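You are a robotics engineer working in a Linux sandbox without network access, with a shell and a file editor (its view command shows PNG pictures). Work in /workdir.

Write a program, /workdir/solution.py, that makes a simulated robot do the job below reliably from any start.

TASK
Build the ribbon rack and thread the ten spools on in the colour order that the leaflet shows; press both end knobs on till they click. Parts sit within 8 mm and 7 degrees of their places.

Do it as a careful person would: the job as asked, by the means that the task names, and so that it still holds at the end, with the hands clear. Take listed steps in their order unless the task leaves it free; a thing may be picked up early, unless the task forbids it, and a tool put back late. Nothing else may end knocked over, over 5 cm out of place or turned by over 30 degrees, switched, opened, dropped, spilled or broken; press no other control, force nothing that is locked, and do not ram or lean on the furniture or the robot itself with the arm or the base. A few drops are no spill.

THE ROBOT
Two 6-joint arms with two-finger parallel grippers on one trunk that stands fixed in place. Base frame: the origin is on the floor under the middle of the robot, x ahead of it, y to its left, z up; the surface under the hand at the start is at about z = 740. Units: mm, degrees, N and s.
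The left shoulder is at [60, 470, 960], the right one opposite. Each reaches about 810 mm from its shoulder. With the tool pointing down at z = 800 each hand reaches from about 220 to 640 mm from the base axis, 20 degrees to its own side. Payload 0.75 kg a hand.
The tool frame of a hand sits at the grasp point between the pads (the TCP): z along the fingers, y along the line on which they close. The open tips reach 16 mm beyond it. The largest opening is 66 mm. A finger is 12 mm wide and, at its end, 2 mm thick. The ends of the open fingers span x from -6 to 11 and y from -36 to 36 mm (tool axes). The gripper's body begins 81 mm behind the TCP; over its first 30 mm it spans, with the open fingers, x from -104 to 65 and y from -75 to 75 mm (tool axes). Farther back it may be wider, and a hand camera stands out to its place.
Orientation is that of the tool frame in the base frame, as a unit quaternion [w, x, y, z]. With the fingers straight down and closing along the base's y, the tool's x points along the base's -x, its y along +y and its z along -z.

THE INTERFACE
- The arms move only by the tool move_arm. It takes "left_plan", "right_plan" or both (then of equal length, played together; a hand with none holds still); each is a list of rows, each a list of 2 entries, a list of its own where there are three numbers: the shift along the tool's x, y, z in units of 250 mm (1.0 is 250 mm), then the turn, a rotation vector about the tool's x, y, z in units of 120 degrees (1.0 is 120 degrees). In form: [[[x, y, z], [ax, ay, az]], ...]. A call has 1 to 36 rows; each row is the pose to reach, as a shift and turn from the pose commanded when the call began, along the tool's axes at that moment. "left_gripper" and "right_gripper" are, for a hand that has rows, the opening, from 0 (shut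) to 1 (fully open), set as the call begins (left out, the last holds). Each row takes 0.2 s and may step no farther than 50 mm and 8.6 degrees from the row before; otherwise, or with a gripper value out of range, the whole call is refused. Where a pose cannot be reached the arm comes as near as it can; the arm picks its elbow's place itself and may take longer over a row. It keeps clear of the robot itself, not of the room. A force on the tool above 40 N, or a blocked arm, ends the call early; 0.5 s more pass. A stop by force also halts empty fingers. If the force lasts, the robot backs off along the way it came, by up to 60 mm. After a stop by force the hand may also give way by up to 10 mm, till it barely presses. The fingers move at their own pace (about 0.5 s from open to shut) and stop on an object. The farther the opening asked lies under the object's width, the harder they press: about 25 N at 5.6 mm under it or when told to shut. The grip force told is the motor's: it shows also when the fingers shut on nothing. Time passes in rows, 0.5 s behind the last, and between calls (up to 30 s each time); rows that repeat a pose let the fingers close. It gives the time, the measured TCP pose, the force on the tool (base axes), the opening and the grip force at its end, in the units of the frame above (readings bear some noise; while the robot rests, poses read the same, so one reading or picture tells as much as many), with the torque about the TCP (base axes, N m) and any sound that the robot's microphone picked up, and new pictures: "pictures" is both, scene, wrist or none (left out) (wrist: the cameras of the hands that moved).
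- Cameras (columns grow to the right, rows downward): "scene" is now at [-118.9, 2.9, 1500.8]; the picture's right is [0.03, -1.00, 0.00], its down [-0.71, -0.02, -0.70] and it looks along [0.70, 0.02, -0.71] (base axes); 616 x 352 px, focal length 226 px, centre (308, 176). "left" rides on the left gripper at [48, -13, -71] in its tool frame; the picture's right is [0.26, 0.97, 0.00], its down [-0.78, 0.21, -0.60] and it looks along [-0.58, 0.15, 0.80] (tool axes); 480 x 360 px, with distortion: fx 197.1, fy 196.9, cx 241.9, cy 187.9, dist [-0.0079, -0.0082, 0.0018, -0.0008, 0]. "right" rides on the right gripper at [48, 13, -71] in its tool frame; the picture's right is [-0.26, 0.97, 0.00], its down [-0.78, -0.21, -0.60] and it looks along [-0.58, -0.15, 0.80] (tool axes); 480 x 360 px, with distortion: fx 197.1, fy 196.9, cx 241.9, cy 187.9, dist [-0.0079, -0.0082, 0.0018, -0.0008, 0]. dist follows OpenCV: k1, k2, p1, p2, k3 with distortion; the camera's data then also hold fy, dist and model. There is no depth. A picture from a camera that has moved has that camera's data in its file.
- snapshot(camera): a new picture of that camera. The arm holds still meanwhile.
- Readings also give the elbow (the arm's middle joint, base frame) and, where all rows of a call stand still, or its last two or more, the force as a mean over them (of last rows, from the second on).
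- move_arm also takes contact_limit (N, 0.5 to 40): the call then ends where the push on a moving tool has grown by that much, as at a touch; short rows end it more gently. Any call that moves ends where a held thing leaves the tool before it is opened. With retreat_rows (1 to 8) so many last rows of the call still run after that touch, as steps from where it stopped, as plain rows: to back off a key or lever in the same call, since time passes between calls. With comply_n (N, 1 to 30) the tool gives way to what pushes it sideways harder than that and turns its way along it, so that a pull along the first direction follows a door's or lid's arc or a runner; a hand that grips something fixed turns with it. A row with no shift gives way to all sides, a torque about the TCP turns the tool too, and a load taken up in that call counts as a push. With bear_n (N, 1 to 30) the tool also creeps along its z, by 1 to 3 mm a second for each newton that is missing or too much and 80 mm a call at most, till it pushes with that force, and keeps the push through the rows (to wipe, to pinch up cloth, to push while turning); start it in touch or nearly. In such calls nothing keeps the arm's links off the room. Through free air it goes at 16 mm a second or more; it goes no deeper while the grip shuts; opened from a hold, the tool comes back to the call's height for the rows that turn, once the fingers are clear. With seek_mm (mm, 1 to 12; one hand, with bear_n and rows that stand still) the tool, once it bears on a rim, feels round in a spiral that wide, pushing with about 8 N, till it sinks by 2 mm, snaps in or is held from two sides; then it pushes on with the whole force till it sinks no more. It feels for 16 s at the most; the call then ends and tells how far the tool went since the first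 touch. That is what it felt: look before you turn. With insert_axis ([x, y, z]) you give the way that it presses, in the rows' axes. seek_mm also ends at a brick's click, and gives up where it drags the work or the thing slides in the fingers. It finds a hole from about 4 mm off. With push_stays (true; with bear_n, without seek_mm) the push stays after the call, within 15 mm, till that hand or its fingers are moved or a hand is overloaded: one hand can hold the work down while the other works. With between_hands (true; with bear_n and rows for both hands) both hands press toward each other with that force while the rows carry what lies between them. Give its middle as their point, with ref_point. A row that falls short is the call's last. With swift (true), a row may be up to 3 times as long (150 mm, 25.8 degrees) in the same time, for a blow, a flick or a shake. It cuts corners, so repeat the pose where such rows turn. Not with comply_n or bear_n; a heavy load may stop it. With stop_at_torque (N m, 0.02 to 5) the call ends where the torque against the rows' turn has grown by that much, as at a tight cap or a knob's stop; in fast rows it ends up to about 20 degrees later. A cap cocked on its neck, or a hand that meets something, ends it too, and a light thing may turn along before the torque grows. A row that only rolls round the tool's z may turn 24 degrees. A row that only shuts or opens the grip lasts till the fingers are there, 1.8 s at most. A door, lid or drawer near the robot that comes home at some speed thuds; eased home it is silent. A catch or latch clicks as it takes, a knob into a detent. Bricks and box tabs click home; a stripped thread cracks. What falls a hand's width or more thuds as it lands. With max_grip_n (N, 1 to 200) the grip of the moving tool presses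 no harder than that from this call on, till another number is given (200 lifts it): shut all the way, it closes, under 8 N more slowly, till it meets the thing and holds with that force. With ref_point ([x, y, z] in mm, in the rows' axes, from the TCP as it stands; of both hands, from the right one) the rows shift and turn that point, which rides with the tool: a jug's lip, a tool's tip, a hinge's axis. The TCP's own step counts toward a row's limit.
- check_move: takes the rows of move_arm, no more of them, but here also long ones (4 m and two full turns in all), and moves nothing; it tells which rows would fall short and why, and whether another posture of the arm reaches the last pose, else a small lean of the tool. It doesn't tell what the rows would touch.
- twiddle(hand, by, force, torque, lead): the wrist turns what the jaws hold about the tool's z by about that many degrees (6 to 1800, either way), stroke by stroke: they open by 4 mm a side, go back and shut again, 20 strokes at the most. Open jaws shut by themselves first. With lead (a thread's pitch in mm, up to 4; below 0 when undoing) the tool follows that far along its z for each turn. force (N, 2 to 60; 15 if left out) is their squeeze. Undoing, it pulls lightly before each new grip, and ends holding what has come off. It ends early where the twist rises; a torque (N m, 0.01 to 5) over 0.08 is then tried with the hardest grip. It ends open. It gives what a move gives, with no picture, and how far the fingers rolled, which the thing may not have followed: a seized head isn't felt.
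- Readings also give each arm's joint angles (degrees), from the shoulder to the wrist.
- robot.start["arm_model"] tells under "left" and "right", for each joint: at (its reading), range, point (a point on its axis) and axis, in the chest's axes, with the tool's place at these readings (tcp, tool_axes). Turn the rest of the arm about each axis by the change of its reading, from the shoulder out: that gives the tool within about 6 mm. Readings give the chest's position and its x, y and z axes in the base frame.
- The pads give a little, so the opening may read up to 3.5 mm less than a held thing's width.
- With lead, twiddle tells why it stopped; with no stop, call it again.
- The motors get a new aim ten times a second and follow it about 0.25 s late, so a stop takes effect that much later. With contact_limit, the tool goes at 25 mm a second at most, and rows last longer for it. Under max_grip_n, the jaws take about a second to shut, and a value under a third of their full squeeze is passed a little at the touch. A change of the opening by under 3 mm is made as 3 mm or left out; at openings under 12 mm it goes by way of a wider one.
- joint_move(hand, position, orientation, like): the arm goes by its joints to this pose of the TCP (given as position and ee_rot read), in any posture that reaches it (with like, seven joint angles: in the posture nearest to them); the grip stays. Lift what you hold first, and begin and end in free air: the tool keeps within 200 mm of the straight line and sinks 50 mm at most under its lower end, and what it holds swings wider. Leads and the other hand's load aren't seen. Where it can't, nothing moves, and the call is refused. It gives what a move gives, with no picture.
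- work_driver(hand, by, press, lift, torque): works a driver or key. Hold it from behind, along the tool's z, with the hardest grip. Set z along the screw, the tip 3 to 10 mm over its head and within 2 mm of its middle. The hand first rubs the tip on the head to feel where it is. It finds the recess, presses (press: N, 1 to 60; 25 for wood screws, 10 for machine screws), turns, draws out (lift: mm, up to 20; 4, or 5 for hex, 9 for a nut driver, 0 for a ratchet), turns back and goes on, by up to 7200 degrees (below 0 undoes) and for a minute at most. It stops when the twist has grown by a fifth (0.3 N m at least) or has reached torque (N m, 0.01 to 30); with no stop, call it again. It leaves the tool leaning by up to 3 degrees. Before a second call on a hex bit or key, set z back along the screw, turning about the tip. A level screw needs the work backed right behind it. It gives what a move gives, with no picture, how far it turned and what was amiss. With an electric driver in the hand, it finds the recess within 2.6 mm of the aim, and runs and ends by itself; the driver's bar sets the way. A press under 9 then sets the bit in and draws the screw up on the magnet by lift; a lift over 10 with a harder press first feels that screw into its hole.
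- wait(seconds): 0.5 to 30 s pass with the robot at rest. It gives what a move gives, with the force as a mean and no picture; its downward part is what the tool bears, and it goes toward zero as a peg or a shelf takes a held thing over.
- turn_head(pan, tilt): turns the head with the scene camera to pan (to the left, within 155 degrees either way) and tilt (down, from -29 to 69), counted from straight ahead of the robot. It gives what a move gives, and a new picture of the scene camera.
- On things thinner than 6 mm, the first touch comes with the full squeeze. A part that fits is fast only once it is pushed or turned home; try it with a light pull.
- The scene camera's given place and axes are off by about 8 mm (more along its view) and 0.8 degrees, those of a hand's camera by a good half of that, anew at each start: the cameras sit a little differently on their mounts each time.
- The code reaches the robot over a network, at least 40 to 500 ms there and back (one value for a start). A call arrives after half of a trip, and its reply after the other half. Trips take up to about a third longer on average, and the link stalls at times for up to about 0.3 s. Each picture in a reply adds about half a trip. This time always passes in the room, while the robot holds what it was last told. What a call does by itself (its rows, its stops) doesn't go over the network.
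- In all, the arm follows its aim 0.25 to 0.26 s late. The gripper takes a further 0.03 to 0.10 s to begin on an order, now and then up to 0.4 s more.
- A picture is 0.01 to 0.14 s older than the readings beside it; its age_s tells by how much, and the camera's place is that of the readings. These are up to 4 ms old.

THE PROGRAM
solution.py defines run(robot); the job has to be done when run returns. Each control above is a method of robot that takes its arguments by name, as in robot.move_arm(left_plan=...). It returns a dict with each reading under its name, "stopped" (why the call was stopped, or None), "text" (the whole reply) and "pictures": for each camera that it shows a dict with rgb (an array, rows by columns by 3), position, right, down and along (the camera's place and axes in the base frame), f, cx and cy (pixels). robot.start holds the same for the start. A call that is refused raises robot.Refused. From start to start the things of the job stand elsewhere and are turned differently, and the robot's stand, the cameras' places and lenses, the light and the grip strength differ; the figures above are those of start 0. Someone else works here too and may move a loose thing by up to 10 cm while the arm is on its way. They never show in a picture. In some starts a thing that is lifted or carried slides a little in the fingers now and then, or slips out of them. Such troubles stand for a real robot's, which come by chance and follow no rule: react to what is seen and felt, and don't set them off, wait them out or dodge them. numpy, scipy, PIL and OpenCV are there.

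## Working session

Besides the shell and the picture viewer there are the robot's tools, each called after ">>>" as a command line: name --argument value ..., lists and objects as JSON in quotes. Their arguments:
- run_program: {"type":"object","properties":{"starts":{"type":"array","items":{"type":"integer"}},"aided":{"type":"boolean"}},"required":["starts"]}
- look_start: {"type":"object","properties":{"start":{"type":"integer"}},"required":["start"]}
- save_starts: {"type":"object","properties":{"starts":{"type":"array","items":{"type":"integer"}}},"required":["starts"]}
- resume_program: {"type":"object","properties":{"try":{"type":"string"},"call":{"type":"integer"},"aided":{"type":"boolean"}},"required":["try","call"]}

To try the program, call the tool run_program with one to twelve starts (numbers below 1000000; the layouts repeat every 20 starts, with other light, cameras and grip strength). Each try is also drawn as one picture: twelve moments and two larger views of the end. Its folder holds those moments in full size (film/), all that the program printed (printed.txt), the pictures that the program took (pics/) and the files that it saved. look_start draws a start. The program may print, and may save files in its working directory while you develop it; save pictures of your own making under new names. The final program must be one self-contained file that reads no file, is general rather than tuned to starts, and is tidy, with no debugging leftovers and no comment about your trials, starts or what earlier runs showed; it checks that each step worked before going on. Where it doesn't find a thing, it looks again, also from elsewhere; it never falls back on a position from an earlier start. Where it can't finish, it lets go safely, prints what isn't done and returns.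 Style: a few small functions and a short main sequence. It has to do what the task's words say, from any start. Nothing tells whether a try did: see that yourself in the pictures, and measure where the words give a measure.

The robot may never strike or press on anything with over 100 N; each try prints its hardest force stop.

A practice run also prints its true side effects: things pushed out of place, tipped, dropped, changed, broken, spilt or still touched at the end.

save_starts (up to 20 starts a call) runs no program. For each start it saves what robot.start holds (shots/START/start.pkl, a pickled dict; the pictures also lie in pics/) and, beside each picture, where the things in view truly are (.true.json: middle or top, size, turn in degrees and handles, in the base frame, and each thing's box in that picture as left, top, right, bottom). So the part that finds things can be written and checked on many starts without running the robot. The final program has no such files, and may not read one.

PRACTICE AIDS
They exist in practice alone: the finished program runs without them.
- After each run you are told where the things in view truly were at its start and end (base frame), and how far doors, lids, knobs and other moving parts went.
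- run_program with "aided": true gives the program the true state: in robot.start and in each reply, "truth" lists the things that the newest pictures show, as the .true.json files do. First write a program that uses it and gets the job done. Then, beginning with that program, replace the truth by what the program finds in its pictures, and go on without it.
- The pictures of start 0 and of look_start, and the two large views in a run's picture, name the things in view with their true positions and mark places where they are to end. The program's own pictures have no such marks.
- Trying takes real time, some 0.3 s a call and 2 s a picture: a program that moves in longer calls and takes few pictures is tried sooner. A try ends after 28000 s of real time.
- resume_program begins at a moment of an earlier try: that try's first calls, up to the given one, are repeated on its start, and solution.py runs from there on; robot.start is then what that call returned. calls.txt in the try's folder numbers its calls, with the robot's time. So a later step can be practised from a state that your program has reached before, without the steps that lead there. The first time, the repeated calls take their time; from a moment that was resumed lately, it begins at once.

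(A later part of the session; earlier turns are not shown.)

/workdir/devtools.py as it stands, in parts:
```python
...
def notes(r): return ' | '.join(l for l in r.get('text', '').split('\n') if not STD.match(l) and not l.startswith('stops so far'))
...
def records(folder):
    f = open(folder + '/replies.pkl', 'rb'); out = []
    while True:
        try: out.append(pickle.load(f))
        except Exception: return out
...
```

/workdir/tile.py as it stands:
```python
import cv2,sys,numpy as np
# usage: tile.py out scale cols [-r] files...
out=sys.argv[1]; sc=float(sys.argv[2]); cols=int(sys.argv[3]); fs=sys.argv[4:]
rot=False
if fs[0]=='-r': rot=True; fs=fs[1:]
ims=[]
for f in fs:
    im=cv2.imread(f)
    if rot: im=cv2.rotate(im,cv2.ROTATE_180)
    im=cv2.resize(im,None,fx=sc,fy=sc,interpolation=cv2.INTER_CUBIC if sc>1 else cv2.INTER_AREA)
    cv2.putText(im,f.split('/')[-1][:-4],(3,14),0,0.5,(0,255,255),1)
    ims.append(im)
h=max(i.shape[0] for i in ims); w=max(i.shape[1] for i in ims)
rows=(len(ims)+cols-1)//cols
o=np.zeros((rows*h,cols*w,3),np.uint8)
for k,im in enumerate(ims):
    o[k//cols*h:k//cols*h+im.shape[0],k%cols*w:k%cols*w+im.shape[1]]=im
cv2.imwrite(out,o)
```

>>> run_program --starts '[3006,3005,3001,3018]'

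```text
start 3006: the program ran to its end; ended at 1559 s after 705 calls; force stops 1, the hardest at 40 N; side effects: none; picture: runs/048_start3006/film.png
truly, at the start (base frame, mm): white upright middle [530.0, 351.0, 797.0], turned -90.0 degrees; headed rod middle [392.0, 204.0, 767.0], turned 0.0 degrees; blue ribbon spool middle [521.0, -5.0, 772.0], turned 0.0 degrees; purple ribbon spool middle [438.0, -61.0, 772.0], turned 0.0 degrees; pink ribbon spool middle [604.0, -5.0, 772.0], turned 0.0 degrees; grey ribbon spool middle [438.0, 51.0, 772.0], turned 0.0 degrees; black ribbon spool middle [355.0, -5.0, 772.0], turned 0.0 degrees; headed rod middle [336.0, 204.0, 767.0], turned 0.0 degrees; red ribbon spool middle [604.0, -61.0, 772.0], turned 0.0 degrees; orange ribbon spool middle [355.0, 51.0, 772.0], turned 0.0 degrees; yellow ribbon spool middle [521.0, -61.0, 772.0], turned 0.0 degrees; green ribbon spool middle [355.0, -61.0, 772.0], turned 0.0 degrees; teal ribbon spool middle [438.0, -5.0, 772.0], turned 0.0 degrees; white tie bar middle [590.0, 435.0, 765.0], turned 124.0 degrees; brown end knob middle [375.0, 430.0, 761.0], turned 0.0 degrees; brown end knob middle [375.0, 367.0, 761.0], turned 0.0 degrees
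truly, at the end (base frame, mm): white upright middle [524.0, 253.0, 805.0], turned -89.0 degrees; blue ribbon spool middle [568.0, 219.0, 821.0], turned 11.0 degrees; purple ribbon spool middle [568.0, 199.0, 820.0], turned 11.0 degrees; pink ribbon spool middle [568.0, 179.0, 819.0], turned 175.0 degrees; grey ribbon spool middle [569.0, 159.0, 819.0], turned 11.0 degrees; black ribbon spool middle [569.0, 139.0, 818.0], turned 5.0 degrees; red ribbon spool middle [482.0, 217.0, 821.0], turned 5.0 degrees; orange ribbon spool middle [482.0, 197.0, 820.0], turned 173.0 degrees; yellow ribbon spool middle [482.0, 177.0, 819.0], turned 3.0 degrees; green ribbon spool middle [482.0, 157.0, 819.0], turned 9.0 degrees; teal ribbon spool middle [482.0, 137.0, 818.0], turned 9.0 degrees; white tie bar middle [527.0, 123.0, 819.0], turned 91.0 degrees; brown end knob middle [483.0, 108.0, 820.0], turned 5.0 degrees; brown end knob middle [570.0, 110.0, 820.0], turned 1.0 degrees; large thumb nut middle [360.0, 540.0, 757.0], turned -90.0 degrees; large thumb nut middle [360.0, 598.0, 757.0], turned -90.0 degrees
Trouble: the far knob missed the rod.
Trouble: the far knob missed the rod.
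The rack is built.

start 3005: the program ran to its end; ended at 1292 s after 621 calls; force stops 0; side effects: none; picture: runs/048_start3005/film.png
truly, at the start (base frame, mm): white upright middle [530.0, 351.0, 797.0], turned -90.0 degrees; headed rod middle [392.0, 204.0, 767.0], turned 0.0 degrees; blue ribbon spool middle [521.0, -5.0, 772.0], turned 0.0 degrees; purple ribbon spool middle [438.0, -61.0, 772.0], turned 0.0 degrees; pink ribbon spool middle [604.0, -5.0, 772.0], turned 0.0 degrees; grey ribbon spool middle [438.0, 51.0, 772.0], turned 0.0 degrees; black ribbon spool middle [355.0, -5.0, 772.0], turned 0.0 degrees; headed rod middle [336.0, 204.0, 767.0], turned 0.0 degrees; red ribbon spool middle [604.0, -61.0, 772.0], turned 0.0 degrees; orange ribbon spool middle [355.0, 51.0, 772.0], turned 0.0 degrees; yellow ribbon spool middle [521.0, -61.0, 772.0], turned 0.0 degrees; green ribbon spool middle [355.0, -61.0, 772.0], turned 0.0 degrees; teal ribbon spool middle [438.0, -5.0, 772.0], turned 0.0 degrees; white tie bar middle [530.0, 434.0, 765.0], turned -90.0 degrees; brown end knob middle [375.0, 430.0, 761.0], turned 0.0 degrees; brown end knob middle [375.0, 367.0, 761.0], turned 0.0 degrees
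truly, at the end (base frame, mm): white upright middle [525.0, 256.0, 805.0], turned -90.0 degrees; blue ribbon spool middle [568.0, 221.0, 821.0], turned 38.0 degrees; purple ribbon spool middle [568.0, 201.0, 820.0], turned 37.0 degrees; pink ribbon spool middle [567.0, 181.0, 819.0], turned 172.0 degrees; grey ribbon spool middle [568.0, 161.0, 819.0], turned 5.0 degrees; black ribbon spool middle [568.0, 141.0, 818.0], turned 3.0 degrees; red ribbon spool middle [482.0, 220.0, 821.0], turned 4.0 degrees; orange ribbon spool middle [482.0, 200.0, 820.0], turned 8.0 degrees; yellow ribbon spool middle [483.0, 180.0, 819.0], turned 2.0 degrees; green ribbon spool middle [483.0, 160.0, 819.0], turned 8.0 degrees; teal ribbon spool middle [483.0, 140.0, 818.0], turned 12.0 degrees; white tie bar middle [525.0, 126.0, 819.0], turned 90.0 degrees; brown end knob middle [483.0, 112.0, 820.0], turned 4.0 degrees; brown end knob middle [568.0, 112.0, 820.0], turned 1.0 degrees; large thumb nut middle [360.0, 540.0, 757.0], turned -90.0 degrees; large thumb nut middle [360.0, 598.0, 757.0], turned -90.0 degrees
The rack is built.

start 3001: the program ran to its end; ended at 1920 s after 788 calls; force stops 0; side effects: none; picture: runs/048_start3001/film.png
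truly, at the start (base frame, mm): white upright middle [521.0, 180.0, 797.0], turned 138.0 degrees; headed rod middle [342.0, 4.0, 767.0], turned 0.0 degrees; blue ribbon spool middle [471.0, -205.0, 772.0], turned 0.0 degrees; purple ribbon spool middle [388.0, -261.0, 772.0], turned 0.0 degrees; pink ribbon spool middle [554.0, -205.0, 772.0], turned 0.0 degrees; grey ribbon spool middle [388.0, -149.0, 772.0], turned 0.0 degrees; black ribbon spool middle [305.0, -205.0, 772.0], turned 0.0 degrees; headed rod middle [286.0, 4.0, 767.0], turned 0.0 degrees; red ribbon spool middle [554.0, -261.0, 772.0], turned 0.0 degrees; orange ribbon spool middle [305.0, -149.0, 772.0], turned 0.0 degrees; yellow ribbon spool middle [471.0, -261.0, 772.0], turned 0.0 degrees; green ribbon spool middle [305.0, -261.0, 772.0], turned 0.0 degrees; teal ribbon spool middle [388.0, -205.0, 772.0], turned 0.0 degrees; white tie bar middle [375.0, 268.0, 765.0], turned -97.0 degrees; brown end knob middle [325.0, 230.0, 761.0], turned 0.0 degrees; brown end knob middle [325.0, 167.0, 761.0], turned 0.0 degrees
truly, at the end (base frame, mm): white upright middle [476.0, 57.0, 805.0], turned -90.0 degrees; headed rod middle [519.0, 3.0, 823.0], turned 14.0 degrees; blue ribbon spool middle [519.0, 12.0, 820.0], turned 4.0 degrees; purple ribbon spool middle [519.0, -8.0, 820.0], turned 4.0 degrees; pink ribbon spool middle [519.0, -28.0, 819.0], turned 4.0 degrees; grey ribbon spool middle [519.0, -48.0, 818.0], turned 4.0 degrees; black ribbon spool middle [520.0, -68.0, 817.0], turned 2.0 degrees; headed rod middle [433.0, 3.0, 823.0], turned 14.0 degrees; red ribbon spool middle [433.0, 21.0, 821.0], turned 172.0 degrees; orange ribbon spool middle [433.0, 1.0, 820.0], turned 8.0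 degrees; yellow ribbon spool middle [433.0, -19.0, 819.0], turned 8.0 degrees; green ribbon spool middle [434.0, -39.0, 818.0], turned 4.0 degrees; teal ribbon spool middle [434.0, -59.0, 818.0], turned 90.0 degrees; white tie bar middle [476.0, -81.0, 819.0], turned -96.0 degrees; brown end knob middle [326.0, 231.0, 761.0], turned 0.0 degrees; brown end knob middle [310.0, -4.0, 759.0], turned -28.0 degrees
Trouble: the fingers missed the far knob.
Trouble: the far knob missed the rod.
Trouble: the far knob missed the rod.
Trouble: the far knob missed the rod.
Trouble: the far knob missed the rod.
Trouble: the far knob missed the rod.
Trouble: the fingers missed the far knob.
Trouble: the fingers missed the far knob.
Not done: far knob, near knob, last check.

start 3018: the program ran to its end; ended at 1844 s after 893 calls; force stops 0; side effects: none; picture: runs/048_start3018/film.png
truly, at the start (base frame, mm): white upright middle [520.0, 261.0, 797.0], turned 88.0 degrees; headed rod middle [392.0, 104.0, 767.0], turned 0.0 degrees; blue ribbon spool middle [521.0, -105.0, 772.0], turned 0.0 degrees; purple ribbon spool middle [438.0, -161.0, 772.0], turned 0.0 degrees; pink ribbon spool middle [604.0, -105.0, 772.0], turned 0.0 degrees; grey ribbon spool middle [438.0, -49.0, 772.0], turned 0.0 degrees; black ribbon spool middle [355.0, -105.0, 772.0], turned 0.0 degrees; headed rod middle [336.0, 104.0, 767.0], turned 0.0 degrees; red ribbon spool middle [604.0, -161.0, 772.0], turned 0.0 degrees; orange ribbon spool middle [355.0, -49.0, 772.0], turned 0.0 degrees; yellow ribbon spool middle [521.0, -161.0, 772.0], turned 0.0 degrees; green ribbon spool middle [355.0, -161.0, 772.0], turned 0.0 degrees; teal ribbon spool middle [438.0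, -105.0, 772.0], turned 0.0 degrees; white tie bar middle [650.0, 349.0, 765.0], turned 113.0 degrees; brown end knob middle [375.0, 330.0, 761.0], turned 0.0 degrees; brown end knob middle [375.0, 267.0, 761.0], turned 0.0 degrees
truly, at the end (base frame, mm): white upright middle [525.0, 157.0, 805.0], turned 90.0 degrees; headed rod middle [569.0, 114.0, 824.0], turned 167.0 degrees; blue ribbon spool middle [568.0, 120.0, 821.0], turned 3.0 degrees; purple ribbon spool middle [569.0, 100.0, 820.0], turned 3.0 degrees; pink ribbon spool middle [569.0, 80.0, 819.0], turned 5.0 degrees; grey ribbon spool middle [570.0, 60.0, 819.0], turned 4.0 degrees; black ribbon spool middle [570.0, 40.0, 818.0], turned 5.0 degrees; headed rod middle [483.0, 103.0, 823.0], turned 14.0 degrees; red ribbon spool middle [483.0, 121.0, 821.0], turned 4.0 degrees; orange ribbon spool middle [483.0, 101.0, 820.0], turned 4.0 degrees; yellow ribbon spool middle [483.0, 81.0, 819.0], turned 4.0 degrees; green ribbon spool middle [484.0, 61.0, 819.0], turned 2.0 degrees; teal ribbon spool middle [484.0, 41.0, 818.0], turned 4.0 degrees; white tie bar middle [528.0, 21.0, 819.0], turned 95.0 degrees; brown end knob middle [375.0, 330.0, 761.0], turned 0.0 degrees; brown end knob middle [349.0, 117.0, 761.0], turned -41.0 degrees
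Trouble: the far knob is not where it should be.
Trouble: the far knob missed the rod.
Trouble: the far knob missed the rod.
Trouble: the far knob missed the rod.
Trouble: the far knob missed the rod.
Trouble: the far knob missed the rod.
Trouble: the far knob missed the rod.
Trouble: the far knob missed the rod.
Not done: far knob, near knob, last check.
```

```bash
cd /workdir; for r in 3001 3018 3006 3005; do echo "=== $r"; grep -n '^#####\|^!!\|^== \|squeeze\|^END\|threaded_depth\|borne\|shut_on' runs/048_start$r/log.txt | awk '/fit_tie/{p=1} p' | cut -c1-150 | head -48; done
```

```text
=== 3001
773:##### fit_tie time 909.8
774:== push home far rod
788:== push home near rod
800:== pick tie bar
809:  [437-441] shut_on ('left', 'tie bar', 6.8, array([-0.  ,  0.01, -1.  ]))
813:== hand over tie bar
826:  [444-449] shut_on ('right', 'tie bar', 7.2, array([-0.19,  0.98,  0.03]))
863:  [465-467] borne True
872:  [468-471] threaded_depth (np.float64(21.7), [np.float64(0.9), np.float64(0.8)], [np.float64(0.2), np.float64(0.2)])
877:##### fit_knob far rod time 1067.7
878:== push home far rod
884:== pick far knob
896:!! [485] FAILURE in shut_on: the fingers missed the far knob @ ['shut_on']
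897:== recover False
899:== look over
906:##### fit_knob far rod time 1131.2
907:== push home far rod
919:== pick far knob
935:  [504-514] shut_on ('right', 'far knob', 22.4, array([ 0.21,  0.51, -0.83]))
968:  [526-528] borne False
973:!! [529] FAILURE in fit_knob: the far knob missed the rod @ ['fit_knob', 'thread', 'withdraw']
974:== recover True
975:== put down far knob
980:##### fit_knob far rod time 1244.0
981:== push home far rod
987:== pick far knob
1000:  [541-547] shut_on ('right', 'far knob', 22.4, array([ 0.12,  0.04, -0.99]))
1023:== feel
1041:== witness
1067:== feel
1091:  [582-584] borne False
1096:!! [585] FAILURE in fit_knob: the far knob missed the rod @ ['fit_knob', 'thread', 'withdraw']
1097:== recover False
1098:== look over
1107:##### fit_knob far rod time 1381.6
1108:== push home far rod
1142:== feel
1150:== feel
1166:  [619-621] borne False
1171:!! [622] FAILURE in fit_knob: the far knob missed the rod @ ['fit_knob', 'thread', 'withdraw']
1172:== recover True
1173:== put down far knob
1178:##### fit_knob far rod time 1472.8
1179:== push home far rod
1194:== pick far knob
1205:  [643-648] shut_on ('right', 'far knob', 22.4, array([-0.17,  0.19, -0.97]))
1228:== feel
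1242:== feel
=== 3018
782:##### fit_tie time 793.8
783:== push home far rod
798:== push home near rod
803:== pick tie bar
812:  [423-427] shut_on ('left', 'tie bar', 7.1, array([ 0.59,  0.26, -0.77]))
847:  [440-442] borne True
852:  [443-444] threaded_depth (np.float64(19.4), [np.float64(2.9), np.float64(4.9)], [np.float64(0.5), np.float64(7.0)])
857:##### fit_knob far rod time 883.8
858:== push home far rod
871:== pick far knob
880:  [461-465] shut_on ('left', 'far knob', 22.3, array([ 0.01, -0.27, -0.96]))
884:== hand over far knob
897:  [468-473] shut_on ('right', 'far knob', 22.3, array([-0.06,  0.75, -0.66]))
924:== feel
946:  [494-496] borne True
955:  [497-500] threaded_depth (np.float64(8.8), [np.float64(7.2)], [np.float64(0.4)])
963:!! [506] FAILURE in confirm: the far knob is not where it should be @ ['confirm']
964:== recover False
965:== find far knob
983:== look over
990:##### fit_knob far rod time 1105.9
991:== push home far rod
1009:== pick far knob
1020:  [539-544] shut_on ('right', 'far knob', 22.6, array([ 0.16,  0.48, -0.86]))
1045:== feel
1059:  [558-560] borne False
1064:!! [561] FAILURE in fit_knob: the far knob missed the rod @ ['fit_knob', 'thread', 'withdraw']
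1065:== recover True
1066:== put down far knob
1071:##### fit_knob far rod time 1193.7
1072:== push home far rod
1090:== pick far knob
1100:  [585-589] shut_on ('right', 'far knob', 22.6, array([-0.1 ,  0.26, -0.96]))
1123:== feel
1131:== feel
1153:  [609-611] borne False
1158:!! [612] FAILURE in fit_knob: the far knob missed the rod @ ['fit_knob', 'thread', 'withdraw']
1159:== recover False
1160:== look over
1169:##### fit_knob far rod time 1294.4
1170:== push home far rod
1216:== feel
1238:== witness
1264:== feel
1278:  [672-674] borne False
1283:!! [675] FAILURE in fit_knob: the far knob missed the rod @ ['fit_knob', 'thread', 'withdraw']
1284:== recover True
1285:== put down far knob
=== 3006
781:##### fit_tie time 838.9
782:== push home far rod
787:== push home near rod
800:== pick tie bar
811:  [426-432] shut_on ('left', 'tie bar', 7.1, array([ 0.15,  0.1 , -0.98]))
846:  [445-447] borne True
851:  [448-449] threaded_depth (np.float64(17.7), [np.float64(3.1), np.float64(4.8)], [np.float64(0.4), np.float64(7.0)])
856:##### fit_knob far rod time 931.3
857:== push home far rod
874:== pick far knob
883:  [470-474] shut_on ('left', 'far knob', 22.4, array([ 0.  ,  0.25, -0.97]))
906:== feel
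926:  [490-492] borne False
931:!! [493] FAILURE in fit_knob: the far knob missed the rod @ ['fit_knob', 'thread', 'withdraw']
932:== recover False
934:== look over
942:##### fit_knob far rod time 1038.0
943:== push home far rod
944:== hand over far knob
958:  [501-507] shut_on ('right', 'far knob', 20.1, array([-0.58,  0.8 , -0.14]))
981:== hand over far knob
994:  [529-533] shut_on ('left', 'far knob', 23.0, array([ 0.3 , -0.93, -0.2 ]))
1019:== feel
1037:  [552-554] borne True
1042:  [555-556] threaded_depth (np.float64(6.7), [np.float64(5.0)], [np.float64(7.0)])
1047:!! [557] FAILURE in fit_knob: the far knob missed the rod @ ['fit_knob', 'thread', 'withdraw']
1048:== recover True
1050:== put down far knob
1055:##### fit_knob far rod time 1220.2
1056:== push home far rod
1061:== pick far knob
1071:  [567-572] shut_on ('left', 'far knob', 22.4, array([ 0.09, -0.25, -0.96]))
1104:  [585-587] borne True
1109:  [588-589] threaded_depth (np.float64(9.2), [np.float64(4.8)], [np.float64(7.0)])
1114:##### press_knob far rod far knob time 1283.2
1124:  [594-599] shut_on ('right', 'far knob', 22.8, array([ 0.37,  0.84, -0.4 ]))
1133:  [600-605] shut_on ('left', 'far rod', 22.4, array([-0.07, -0.68, -0.73]))
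1138:  [605-608] squeeze True
1143:== push home far rod
1160:##### fit_knob near rod time 1371.1
1161:== push home near rod
1166:== pick near knob
1175:  [632-636] shut_on ('left', 'near knob', 22.4, array([-0.  , -0.02, -1.  ]))
1208:  [648-650] borne True
1213:  [651-652] threaded_depth (np.float64(9.9), [np.float64(4.5)], [np.float64(7.0)])
1218:##### press_knob near rod near knob time 1424.2
1227:  [657-661] shut_on ('right', 'near knob', 22.6, array([ 0.1 ,  0.78, -0.61]))
1238:  [662-669] shut_on ('left', 'near rod', 22.4, array([-0.06, -0.68, -0.73]))
=== 3005
854:##### fit_tie time 868.8
855:== push home far rod
860:== push home near rod
865:== pick tie bar
874:  [454-458] shut_on ('left', 'tie bar', 7.1, array([-0.17,  0.01, -0.98]))
909:  [472-474] borne True
914:  [475-476] threaded_depth (np.float64(15.9), [np.float64(1.6), np.float64(4.9)], [np.float64(0.4), np.float64(7.0)])
919:##### fit_knob far rod time 940.4
920:== push home far rod
925:== pick far knob
934:  [483-487] shut_on ('left', 'far knob', 22.5, array([-0.  ,  0.26, -0.97]))
967:  [499-501] borne True
972:  [502-503] threaded_depth (np.float64(9.4), [np.float64(4.9)], [np.float64(7.0)])
977:##### press_knob far rod far knob time 1008.1
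989:  [509-516] shut_on ('right', 'far knob', 22.5, array([ 0.37,  0.84, -0.41]))
1000:  [517-524] shut_on ('left', 'far rod', 22.7, array([-0.01, -0.74, -0.67]))
1005:  [524-527] squeeze True
1010:== push home far rod
1018:##### fit_knob near rod time 1094.7
1019:== push home near rod
1034:== pick near knob
1043:  [555-559] shut_on ('left', 'near knob', 22.5, array([-0.  ,  0.25, -0.97]))
1076:  [571-573] borne True
1081:  [574-575] threaded_depth (np.float64(8.9), [np.float64(4.8)], [np.float64(7.0)])
1086:##### press_knob near rod near knob time 1170.6
1095:  [580-584] shut_on ('right', 'near knob', 22.9, array([ 0.11,  0.79, -0.6 ]))
1104:  [585-590] shut_on ('left', 'near rod', 22.5, array([ 0.06, -0.74, -0.67]))
1107:  [590-591] squeeze True
1112:== push home near rod
1129:##### finish time 1252.8
1130:== push home far rod
1135:== push home near rod
1140:== look over
1145:== recover True
1147:END 621 1292.3
```

```bash
cd /workdir && sed -n '884,896p;936,972p;1001,1045p' runs/048_start3001/log.txt | grep -v '^   \[' | cut -c1-170; echo; sed -n '884,930p' runs/048_start3006/log.txt | grep -v '^   \[' | cut -c1-170
```

```text
== pick far knob
  choose 2.2s right tool z [-0.01  0.69 -0.72] x [ 0.01 -0.72 -0.69] at [ -0.   -11.49   8.49]
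[478] right camera 0.3s kit:323/0.90/0.89 far:24/0.88/0.68
  [478-478] confirm ('far knob', True, array([-150.22,  109.68,   11.95,   -1.26,    0.  ,    0.11]))
[479] right camera 0.2s kit:185/0.92/0.88 far:28/0.96/0.53
!! [485] FAILURE in shut_on: the fingers missed the far knob @ ['shut_on']
[515] right camera 0.7s kit:329/0.90/0.89 far:20/0.60/0.59
    held [-10.1  -3.4  25.1] [-49.79  -0.29  28.36] base [-0.  -0.2  0.1] upr [0.1 1.3]
[516] right camera 1.2s kit:228/0.80/0.90 far:18/0.33/0.64?
    held [-10.1  -3.4  25.1] [-49.79  -0.29  28.36] base [-0.1 -0.3  0.1] upr [0.1 1.3]
  advance to 13: at 13.8 [ 0.8 -1.8] tilt [-0.1 -0.4 -0.1] F [-10.4  -5.6   2.1] 
[517] right camera 1.6s kit:200/0.80/0.91 far:19/0.32/0.64? pink:20/0.60/0.19!
    held [-10.1  -3.4  25.1] [-49.79  -0.29  28.36] base [-0.1 -0.2  0.1] upr [0.1 1.3]
  advance to 8: at 7.4 [-0.5  0.6] tilt [-0.1 -0.2  0. ] F [-11.4  -6.2   2. ] 
[518] right camera 1.3s kit:186/0.76/0.91 far:19/0.37/0.64?
    held [-10.1  -3.4  25.1] [-49.79  -0.29  28.36] base [-0.1 -0.1  0.1] upr [0.1 1.4]
  advance to 5: at 5.1 [0.5 1. ] tilt [-0.1 -0.3 -0.1] F [-11.2  -5.7   1.3] 
  advance to 2: at 0.9 [ 1.  -0.4] tilt [-0.  -0.1 -0. ] F [-9.7 -6.3  1.9] 
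  advance to -2: at -1.6 [ 1.4 -2. ] tilt [ 0.1 -0.2 -0.2] F [-11.3  -6.8   0.9] 
  advance to -6: at -4.5 [ 1.  -2.8] tilt [-0.1  0.1 -0.3] F [-12.   -7.3   1.5] 
  advance to -9: at -6.3 [ 1.2 -2.9] tilt [-0.1 -0.1 -0.2] F [-10.6  -6.2   2.2] 
[524] right camera 2.2s kit:165/0.83/0.91 far:18/0.33/0.67?
    held [-10.1  -3.4  25.1] [-49.79  -0.29  28.36] base [ 0.1 -0.1  0. ] upr [0.1 1.4]
  advance to -15: at -14.3 [ 0.9 -1.9] tilt [0.1 0.  0.1] F [-12.1  -6.3   1.1] 
  advance to -9: at -6.7 [ 1.2 -1. ] tilt [-0.2 -0.2 -0.1] F [13.4  8.4 -3.6] 
  [526-528] borne False
  advance to 20: at 20.1 [1.8 0.4] tilt [-0.1 -0.2 -0. ] F [12.6  7.6 -3.6] 
[529] right camera 2.3s kit:222/0.83/0.91 far:19/0.42/0.66 pink:15/0.00/0.11!
    held [-11.7  -3.3  28.2] [-50.77  -0.34  26.59] base [ 0.1 -0.1  0. ] upr [0.1 1.5]
[548] right camera 0.7s kit:454/0.86/0.82 far:19/0.84/0.46
    held [-3.8  0.  11.9] [-55.41   0.06  14.61] base [ 0.  -0.3 -0.2] upr [0.1 1.4]
[549] right camera 0.7s kit:186/0.91/0.90 far:18/0.72/0.52 purple:23/0.39/0.21! pink:24/0.62/0.19!
    held [-3.7  0.  11.8] [-55.29  -0.17  14.96] base [ 0.1 -0.2 -0.1] upr [0.1 1.4]
  advance to 13: at 9.4 [-3.6 -1.8] tilt [ 0.1  0.2 -0.1] F [-12.2  -8.4   0.3] 
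[550] right camera 1.6s kit:163/0.82/0.91 far:18/0.67/0.51 purple:26/0.46/0.23! pink:27/0.56/0.19!
    held [-3.7  0.  11.7] [-55.29  -0.34  15.07] base [ 0.1 -0.2 -0.1] upr [0.1 1.4]
  advance to 8: at 7.3 [-0.8 -0.6] tilt [ 0.   0.2 -0.2] F [-13.   -7.6   1.3] 
[551] right camera 0.7s kit:161/0.81/0.92 far:17/0.82/0.50 purple:28/0.46/0.11! pink:26/0.73/0.22!
    held [-3.6  0.  11.6] [-55.29  -0.46  15.07] base [ 0.1 -0.1 -0.1] upr [0.1 1.4]
  advance to 5: at 5.7 [-0.2 -0.9] tilt [ 0.1  0.2 -0.1] F [-13.5  -8.4   0.8] 
  advance to 2: at 2.9 [ 0.8 -1. ] tilt [-0.3 -0.2 -0.1] F [-12.1  -9.    0.5] 
  advance to -2: at 0.5 [ 1.  -2.4] tilt [-0.   0.  -0.1] F [-13.5 -11.4   0.8] 
  advance to -6: at 0.1 [ 2.3 -3.7] tilt [-0.1  0.2 -0.3] F [-14.7 -12.6   1.1] BLOCKED
== feel
  advance to -6: at -1.5 [ 2.3 -1.4] tilt [ 0.   0.1 -0.5] F [-13.6 -10.1   0.5] BLOCKED
  advance to -6: at -1.9 [ 3.1 -1.9] tilt [ 0.   0.1 -0.5] F [-15.8 -12.    1.4] BLOCKED
  advance to -6: at -2.9 [ 1.4 -7.7] tilt [-0.2  0.4  0.3] F [-13.8 -10.    0.4] 
  advance to -6: at -4.5 [ 0.3 -4.5] tilt [ 0.   0.3 -0.3] F [16.2  8.8 -4. ] 
  [555-559] feel [-1.3   0.05 -1.87]
  advance to -9: at -5.3 [ 2.2 -4.9] tilt [-0.3 -0.2 -0.4] F [-14.3 -12.2   2. ] 
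[561] right camera 0.6s kit:119/0.93/0.93 far:16/0.75/0.52 purple:25/0.52/0.19! pink:19/0.84/0.21!
    held [-3.5  0.1 11.5] [-55.18  -0.74  15.36] base [-0.2 -0.1  0.2] upr [0.1 0.7]
  advance to 25: at 26.3 [1.  0.1] tilt [-0.1 -0.1 -0.1] F [14.8  9.2 -3. ] 
[562] right camera 0.7s kit:196/0.91/0.90 far:17/0.76/0.52 purple:26/0.35/0.19! pink:23/0.57/0.14!
    held [-3.5  0.1 11.5] [-55.12  -0.92  15.53] base [-0.4  0.   0.2] upr [0.1 0.7]
== witness
[563] left camera 1.3s kit:422/0.89/0.83 far:14/0.43/-1.00? pink:20/0.50/0.24! grey:43/0.21/0.50!
    held [-1.2  0.1 10.7] [-55.24  -0.86  15.13] base [-0.4  0.1  0.2] upr [0.1 0.8]

[475] left camera 0.3s kit:410/0.86/0.83 far:38/0.79/0.45
    held [ 3.  -0.1 14.6] [55.29  0.74 15.07] base [-0.8 -3.2  0.9] upr [-0.   1.3]
[476] left camera 1.0s kit:77/0.91/0.83 far:39/0.74/0.43
    held [ 3.1  0.  14.6] [55.24  0.92 15.18] base [-0.9 -3.2  0.9] upr [-0.   1.4]
  advance to 13: at 11.6 [-0.4 -1.3] tilt [0.  0.1 0.4] F [ 12.8 -16.5  -5.6] 
[477] left camera 0.9s kit:135/0.96/0.81 far:39/0.69/0.45
    held [ 3.2 -0.1 14.6] [55.24  1.03 15.18] base [-0.9 -3.2  0.8] upr [-0.   1.4]
  advance to 8: at 7.1 [-0.7 -0.8] tilt [0.1 0.4 0.1] F [ 11.4 -15.7  -4.4] 
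[478] left camera 1.0s kit:129/0.95/0.80 far:39/0.62/0.44
    held [ 3.2 -0.1 14.5] [55.24  1.15 15.18] base [-0.9 -3.2  0.8] upr [-0.   1.4]
  advance to 5: at 5.9 [-0.8 -0.6] tilt [ 0.1  0.4 -0.1] F [ 11.6 -14.8  -5.4] 
  advance to 2: at 1.3 [-0.9 -1.1] tilt [ 0.1 -0.2  0.2] F [ 11.4 -14.9  -5.4] 
  advance to -2: at -0.1 [-0.8 -1.1] tilt [-0.   0.1 -0.1] F [ 11.2 -14.4  -6.4] 
  advance to -6: at -0.6 [-2.1 -1. ] tilt [-0.3  0.  -0.8] F [ 11.7 -16.4  -4.8] BLOCKED
== feel
  advance to -7: at -2.7 [-3.1  0.8] tilt [-0.4 -0.1 -0.6] F [  6.3 -10.2  -4.5] 
  advance to -7: at -3.8 [-0.2 -0.2] tilt [-0.1 -0.4 -0.3] F [-8.3  8.4  3.4] 
  advance to -7: at -3.6 [-0.4 -2.2] tilt [ 0.  -0.2 -0.1] F [-9.   9.8  2.2] 
  advance to -7: at -5.2 [-3.2 -4.5] tilt [-0.3  0.2 -0.3] F [  9.4 -13.4  -4.6] 
  [482-486] feel [-1.3   0.08 -1.87]
  advance to -9: at -6.0 [-3.7 -3.2] tilt [-0.2  0.  -0.8] F [ 10.9 -16.4  -4.8] 
[488] left camera 5.9s kit:144/0.93/0.73 far:28/0.64/0.47 grey:39/0.28/0.41! black:45/0.16/0.40!
    held [ 3.2 -0.1 14.5] [55.24  1.2  15.13] base [-1.1 -2.9  0.9] upr [-0.   0.8]
  advance to -15: at -13.0 [-1.6 -2.3] tilt [-0.   0.2 -0.4] F [ 10.2 -14.1  -4.8] 
  advance to -9: at -10.2 [ 0.1 -3.2] tilt [-0.1  0.2  0.4] F [-9.1 12.1  3.1] 
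  [490-492] borne False
  advance to 20: at 19.5 [-1.1 -1.2] tilt [0.  0.1 0.4] F [-10.1  13.9   2. ] 
[493] left camera 1.7s kit:111/0.95/0.81 far:39/0.72/0.42
    held [ 3.4 -0.1 14.2] [55.18  1.2  15.36] base [-0.9 -3.1  0.9] upr [-0.   0.9]
```

```bash
cd /workdir && cat crop.py | head -12; python tile.py view/a.png 0.8 2 runs/048_start3006/ov/478.jpg runs/048_start3006/ov/488.jpg runs/048_start3001/ov/551.jpg runs/048_start3001/ov/563.jpg
```

```text
import cv2,sys,numpy as np
# crop.py out x0 y0 w h scale cols files
out=sys.argv[1]; x,y,w,h=map(int,sys.argv[2:6]); sc=float(sys.argv[6]); cols=int(sys.argv[7]); ims=[]
for f in sys.argv[8:]:
    im=cv2.imread(f)
    if im.shape[1]==480: im=cv2.resize(cv2.rotate(im,cv2.ROTATE_180),None,fx=2,fy=2,interpolation=cv2.INTER_CUBIC)
    im=cv2.resize(im[y:y+h,x:x+w],None,fx=sc,fy=sc,interpolation=cv2.INTER_CUBIC); cv2.putText(im,f.split('/')[-1][:-4],(3,14),0,0.5,(0,255,255),1); ims.append(im)
while len(ims)%cols: ims.append(ims[0]*0)
cv2.imwrite(out,np.vstack([np.hstack(ims[k:k+cols]) for k in range(0,len(ims),cols)]))
```

View /workdir/view/a.png

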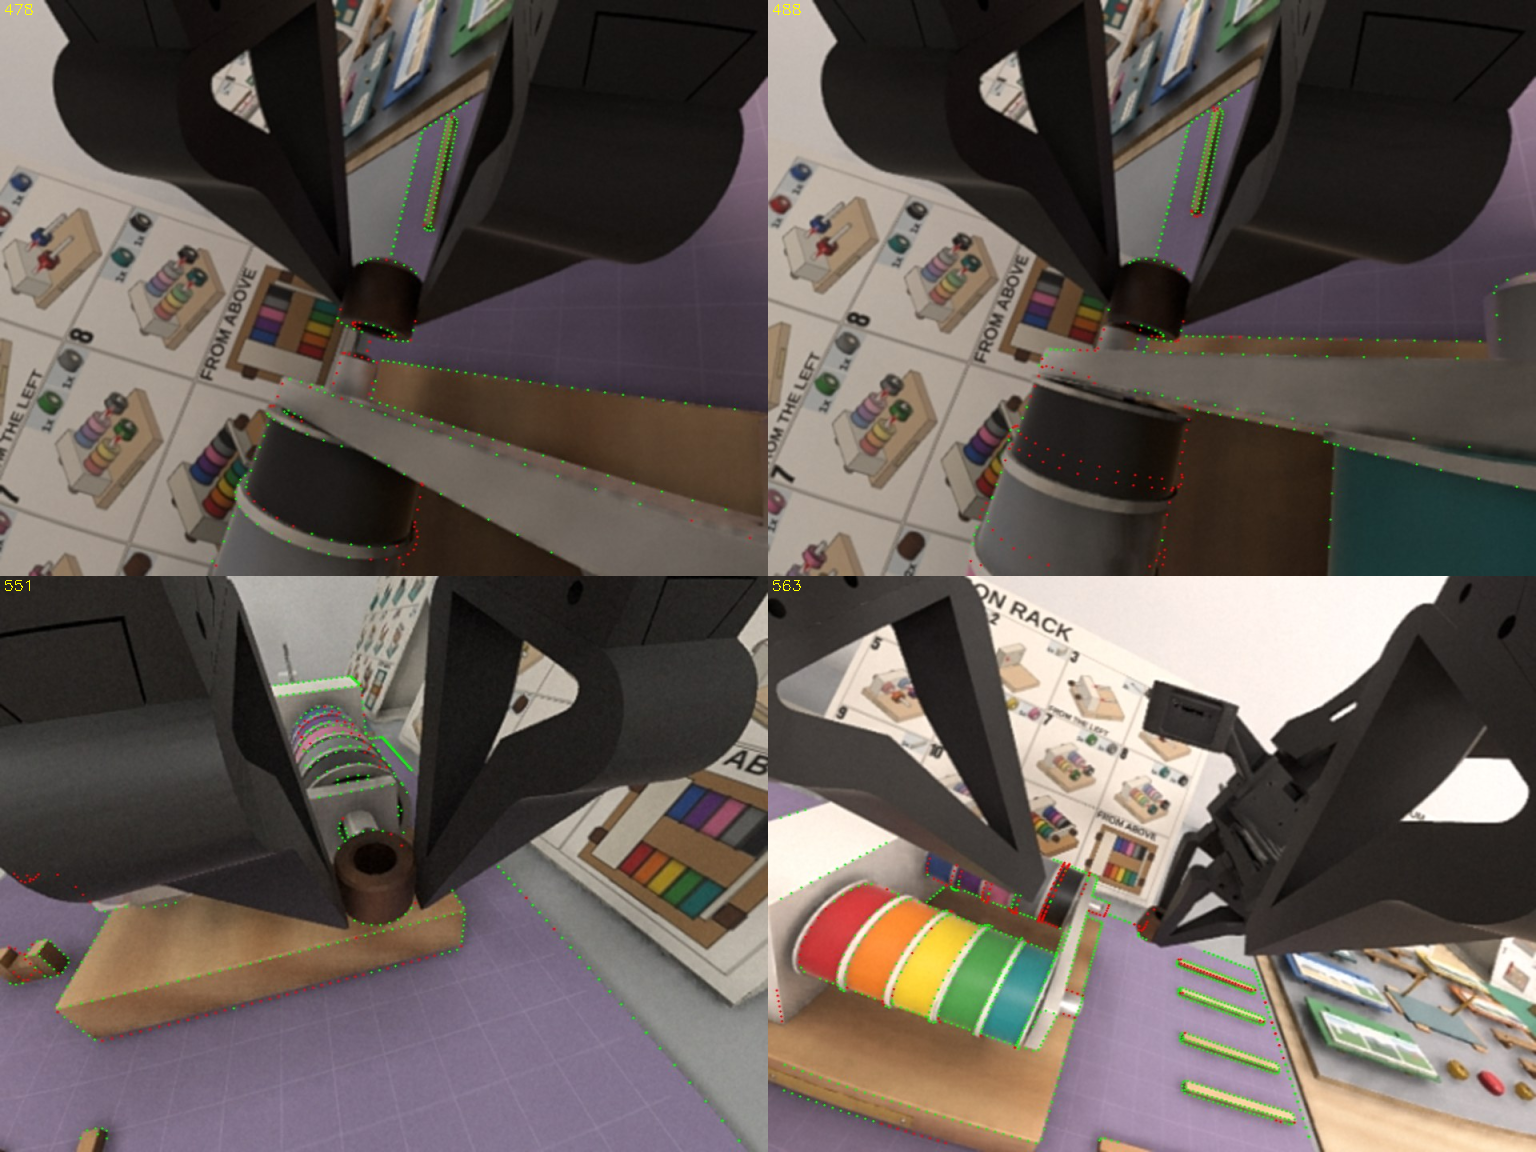

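```bash
cd /workdir && sed -n '884,935p' runs/048_start3001/log.txt | cut -c1-190; ls runs/048_start3001/ov | sed -n '/47[89]\|48\|49\|50\|51/p' | tr '\n' ' '; python - <<'EOF'
from devtools import *
R = records('runs/048_start3001')
for k in range(480, 487): print(k, R[k][0], {a: b for a, b in R[k][1].items() if 'plan' not in a}, R[k][2]['right_opening'], R[k][2]['right_finger_force'], notes(R[k][2]))
EOF
```

```text
== pick far knob
  choose 2.2s right tool z [-0.01  0.69 -0.72] x [ 0.01 -0.72 -0.69] at [ -0.   -11.49   8.49]
   [477] l n23 miss [-0.8  1.8  0.8] q [  0. -15. 105.  -0.  85.   0.] F [ 7.1 -1.3  3.4] open 65.7
   [478] r n31 miss [-3.   2.3 -0. ] q [ 58.  48.  72.  48.  34. -73.] F [-3.8 -5.4  3.6] open 65.7
[478] right camera 0.3s kit:323/0.90/0.89 far:24/0.88/0.68
  [478-478] confirm ('far knob', True, array([-150.22,  109.68,   11.95,   -1.26,    0.  ,    0.11]))
   [479] r n4 miss [ 1.6 -2.6 -0.1] q [ 60.  58.  60.  43.  35. -66.] F [ -6.4 -12.6   2.6] open 39.9
[479] right camera 0.2s kit:185/0.92/0.88 far:28/0.96/0.53
   [480] r n2 miss [ 0.  -1.3 -1.1] q [ 60.  62.  54.  41.  36. -63.] F [ -6.9 -13.8   4.8] open 39.9
   [481] r n1 miss [ 1.  -0.5 -0.9] q [ 60.  63.  52.  40.  36. -62.] F [ -7.3 -14.8   3.8] open 39.9
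   [482] r n1 miss [-0.8 -2.1 -2.4] q [ 61.  63.  53.  40.  36. -62.] F [ 9.5 14.2 -6.9] open 39.9
   [483] r n1 miss [ 0.1 -0.4 -0.5] q [ 61.  63.  53.  40.  36. -62.] F [ -6.9 -11.8   4.4] open 39.9
!! [485] FAILURE in shut_on: the fingers missed the far knob @ ['shut_on']
== recover False
   [488] r n7 miss [ 1.  -0.  -1.4] q [ 61.  56.  53.  34.  41. -55.] F [-0.5 -1.  -5.7] open 39.9
== look over
   [489] r n32 miss [-0.4  0.3  2.1] q [ -0. -15. 105.   0.  85.   0.] F [6.6 1.3 3.5] open 39.9
   [490] l n26 miss [-0.3  0.6 -1. ] q [-42.  36.  55. -19.  73. -83.] F [-11.7  10.5  -2.8] open 65.7
[490] left camera 0.6s kit:858/0.87/0.84 far:17/0.82/0.68
   [491] l n9 miss [ 1.2 -0.5 -0.4] q [ -26.   49.   48.  -49.   79. -109.] F [-17.3   7.5  -0.8] open 65.7
[491] left camera 0.6s kit:1179/0.87/0.83 far:29/0.90/0.77
## checkpoint step491 call 491
##### fit_knob far rod time 1131.2
== push home far rod
   [493] l n32 miss [-0.4  0.6 -1.6] q [-21.  39.  84. -54.  55. 101.] F [11.7 -6.1 -3.5] open 65.7
[493] left camera 0.8s kit:299/0.86/0.81 far:35/0.83/0.67
  [493-493] confirm ('far rod', True, array([-0.  , 22.73, -0.  ,  0.  ,  0.  , -0.  ]))
   [495] l n4 miss [-1.2 -0.3  0.5] q [-25.  43.  81. -56.  52. 101.] F [-9.8  4.9  2.8] open 0.0
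   [496] l n3 miss [-0.8 -0.6  0.1] q [-26.  44.  79. -56.  51. 100.] F [-9.8  6.2  3.2] open 0.0
   [497] l n2 miss [-0.8  1.7 -0.5] q [-26.  45.  78. -56.  51.  99.] F [-8.6  5.6  2.5] open 0.0
  [496-497] feed 6: left 1.6
   [500] l n3 miss [ 1.2 -1.9 -0.6] q [-25.  44.  79. -56.  52. 101.] F [12.1 -6.3 -4.9] open 0.0
   [501] l n4 miss [-0.9 -1.5 -0.4] q [-22.  38.  84. -54.  55. 101.] F [10.6 -5.6 -5.3] open 0.0
[502] left camera 2.2s kit:299/0.87/0.81 far:35/0.74/0.67
  [491-502] push_home 1.1
== pick far knob
  choose 1.9s right tool z [ 0.2   0.49 -0.85] x [ 0.16 -0.87 -0.46] at [ -3.14 -10.    11.71]
   [503] l n25 miss [-1.2  0.7  0.1] q [  0. -15. 105.   0.  85.   0.] F [ 7.5 -0.3  3. ] open 65.7
   [504] r n31 miss [-0.5  3.   3.6] q [ 67.  49.  61.  -1.  41. -33.] F [-1.9 -4.   2.2] open 65.7
[504] right camera 0.2s kit:339/0.91/0.87 far:35/0.91/0.68
  [504-504] confirm ('far knob', True, array([-150.04,  110.19,   11.52,   -0.61,    0.02,    0.99]))
   [505] r n4 miss [ 1.9 -1.7 -0.7] q [ 66.  59.  52.  -1.  41. -32.] F [ -6.4 -15.    3. ] open 39.9
[505] right camera 0.2s kit:242/0.88/0.88 far:33/0.91/0.69
   [506] r n2 miss [-0.3 -0.5 -2. ] q [ 67.  63.  47.  -1.  41. -31.] F [ -5.3 -15.5   3.3] open 39.9
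   [507] r n1 miss [0.1 2.3 1.7] q [ 67.  63.  47.  -1.  41. -31.] F [ 0.5  3.2 -5.4] open 39.9
   [508] r n1 miss [ 0.  -1.4 -2.2] q [ 67.  63.  47.  -1.  41. -31.] F [ 7.7 17.8 -6.2] open 39.9
   [509] r n1 miss [ 0.2 -1.  -1.1] q [ 67.  63.  47.  -1.  42. -31.] F [ 0.3 -0.5 -4.4] open 39.9
   [510] r n1 miss [-1.8  0.5  0.6] q [ 67.  64.  46.  -1.  42. -31.] F [ -5.5 -11.2   3.4] open 39.9
   [511] r n1 miss [-1.8  1.2  0.7] q [ 67.  64.  45.  -1.  42. -31.] F [ -6.1 -11.9   4. ] open 39.9
   [512] r n1 miss [-1.7  1.4  0.7] q [ 67.  64.  45.  -1.  42. -31.] F [ -5.5 -12.1   4.3] open 39.9
   [513] r n1 miss [-1.   1.3  0.7] q [ 67.  64.  45.  -1.  42. -31.] F [1.2 2.5 4.5] open 39.9
  [504-514] shut_on ('right', 'far knob', 22.4, array([ 0.21,  0.51, -0.83]))
051.jpg 148.jpg 349.jpg 478.jpg 479.jpg 490.jpg 491.jpg 493.jpg 502.jpg 504.jpg 505.jpg 515.jpg 516.jpg 517.jpg 518.jpg 548.jpg 549.jpg 550.jpg 551.jpg 649.jpg 650.jpg 651.jpg 480 move_arm {} 39.9 0.1 
481 move_arm {} 39.9 0.1 
482 move_arm {} 39.9 0.2 
483 move_arm {} 39.9 0.1 
484 move_arm {'right_gripper': 0.0} 30.8 32.5 
485 move_arm {'right_gripper': 0.6060606060606061} 39.9 0.1 
486 move_arm {} 39.9 0.1 
```

```bash
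cd /workdir && python crop.py view/a.png 280 200 400 360 1.25 3 runs/048_start3001/ov/{479,505,515,516,548,650}.jpg
```

```text
(no output)
```

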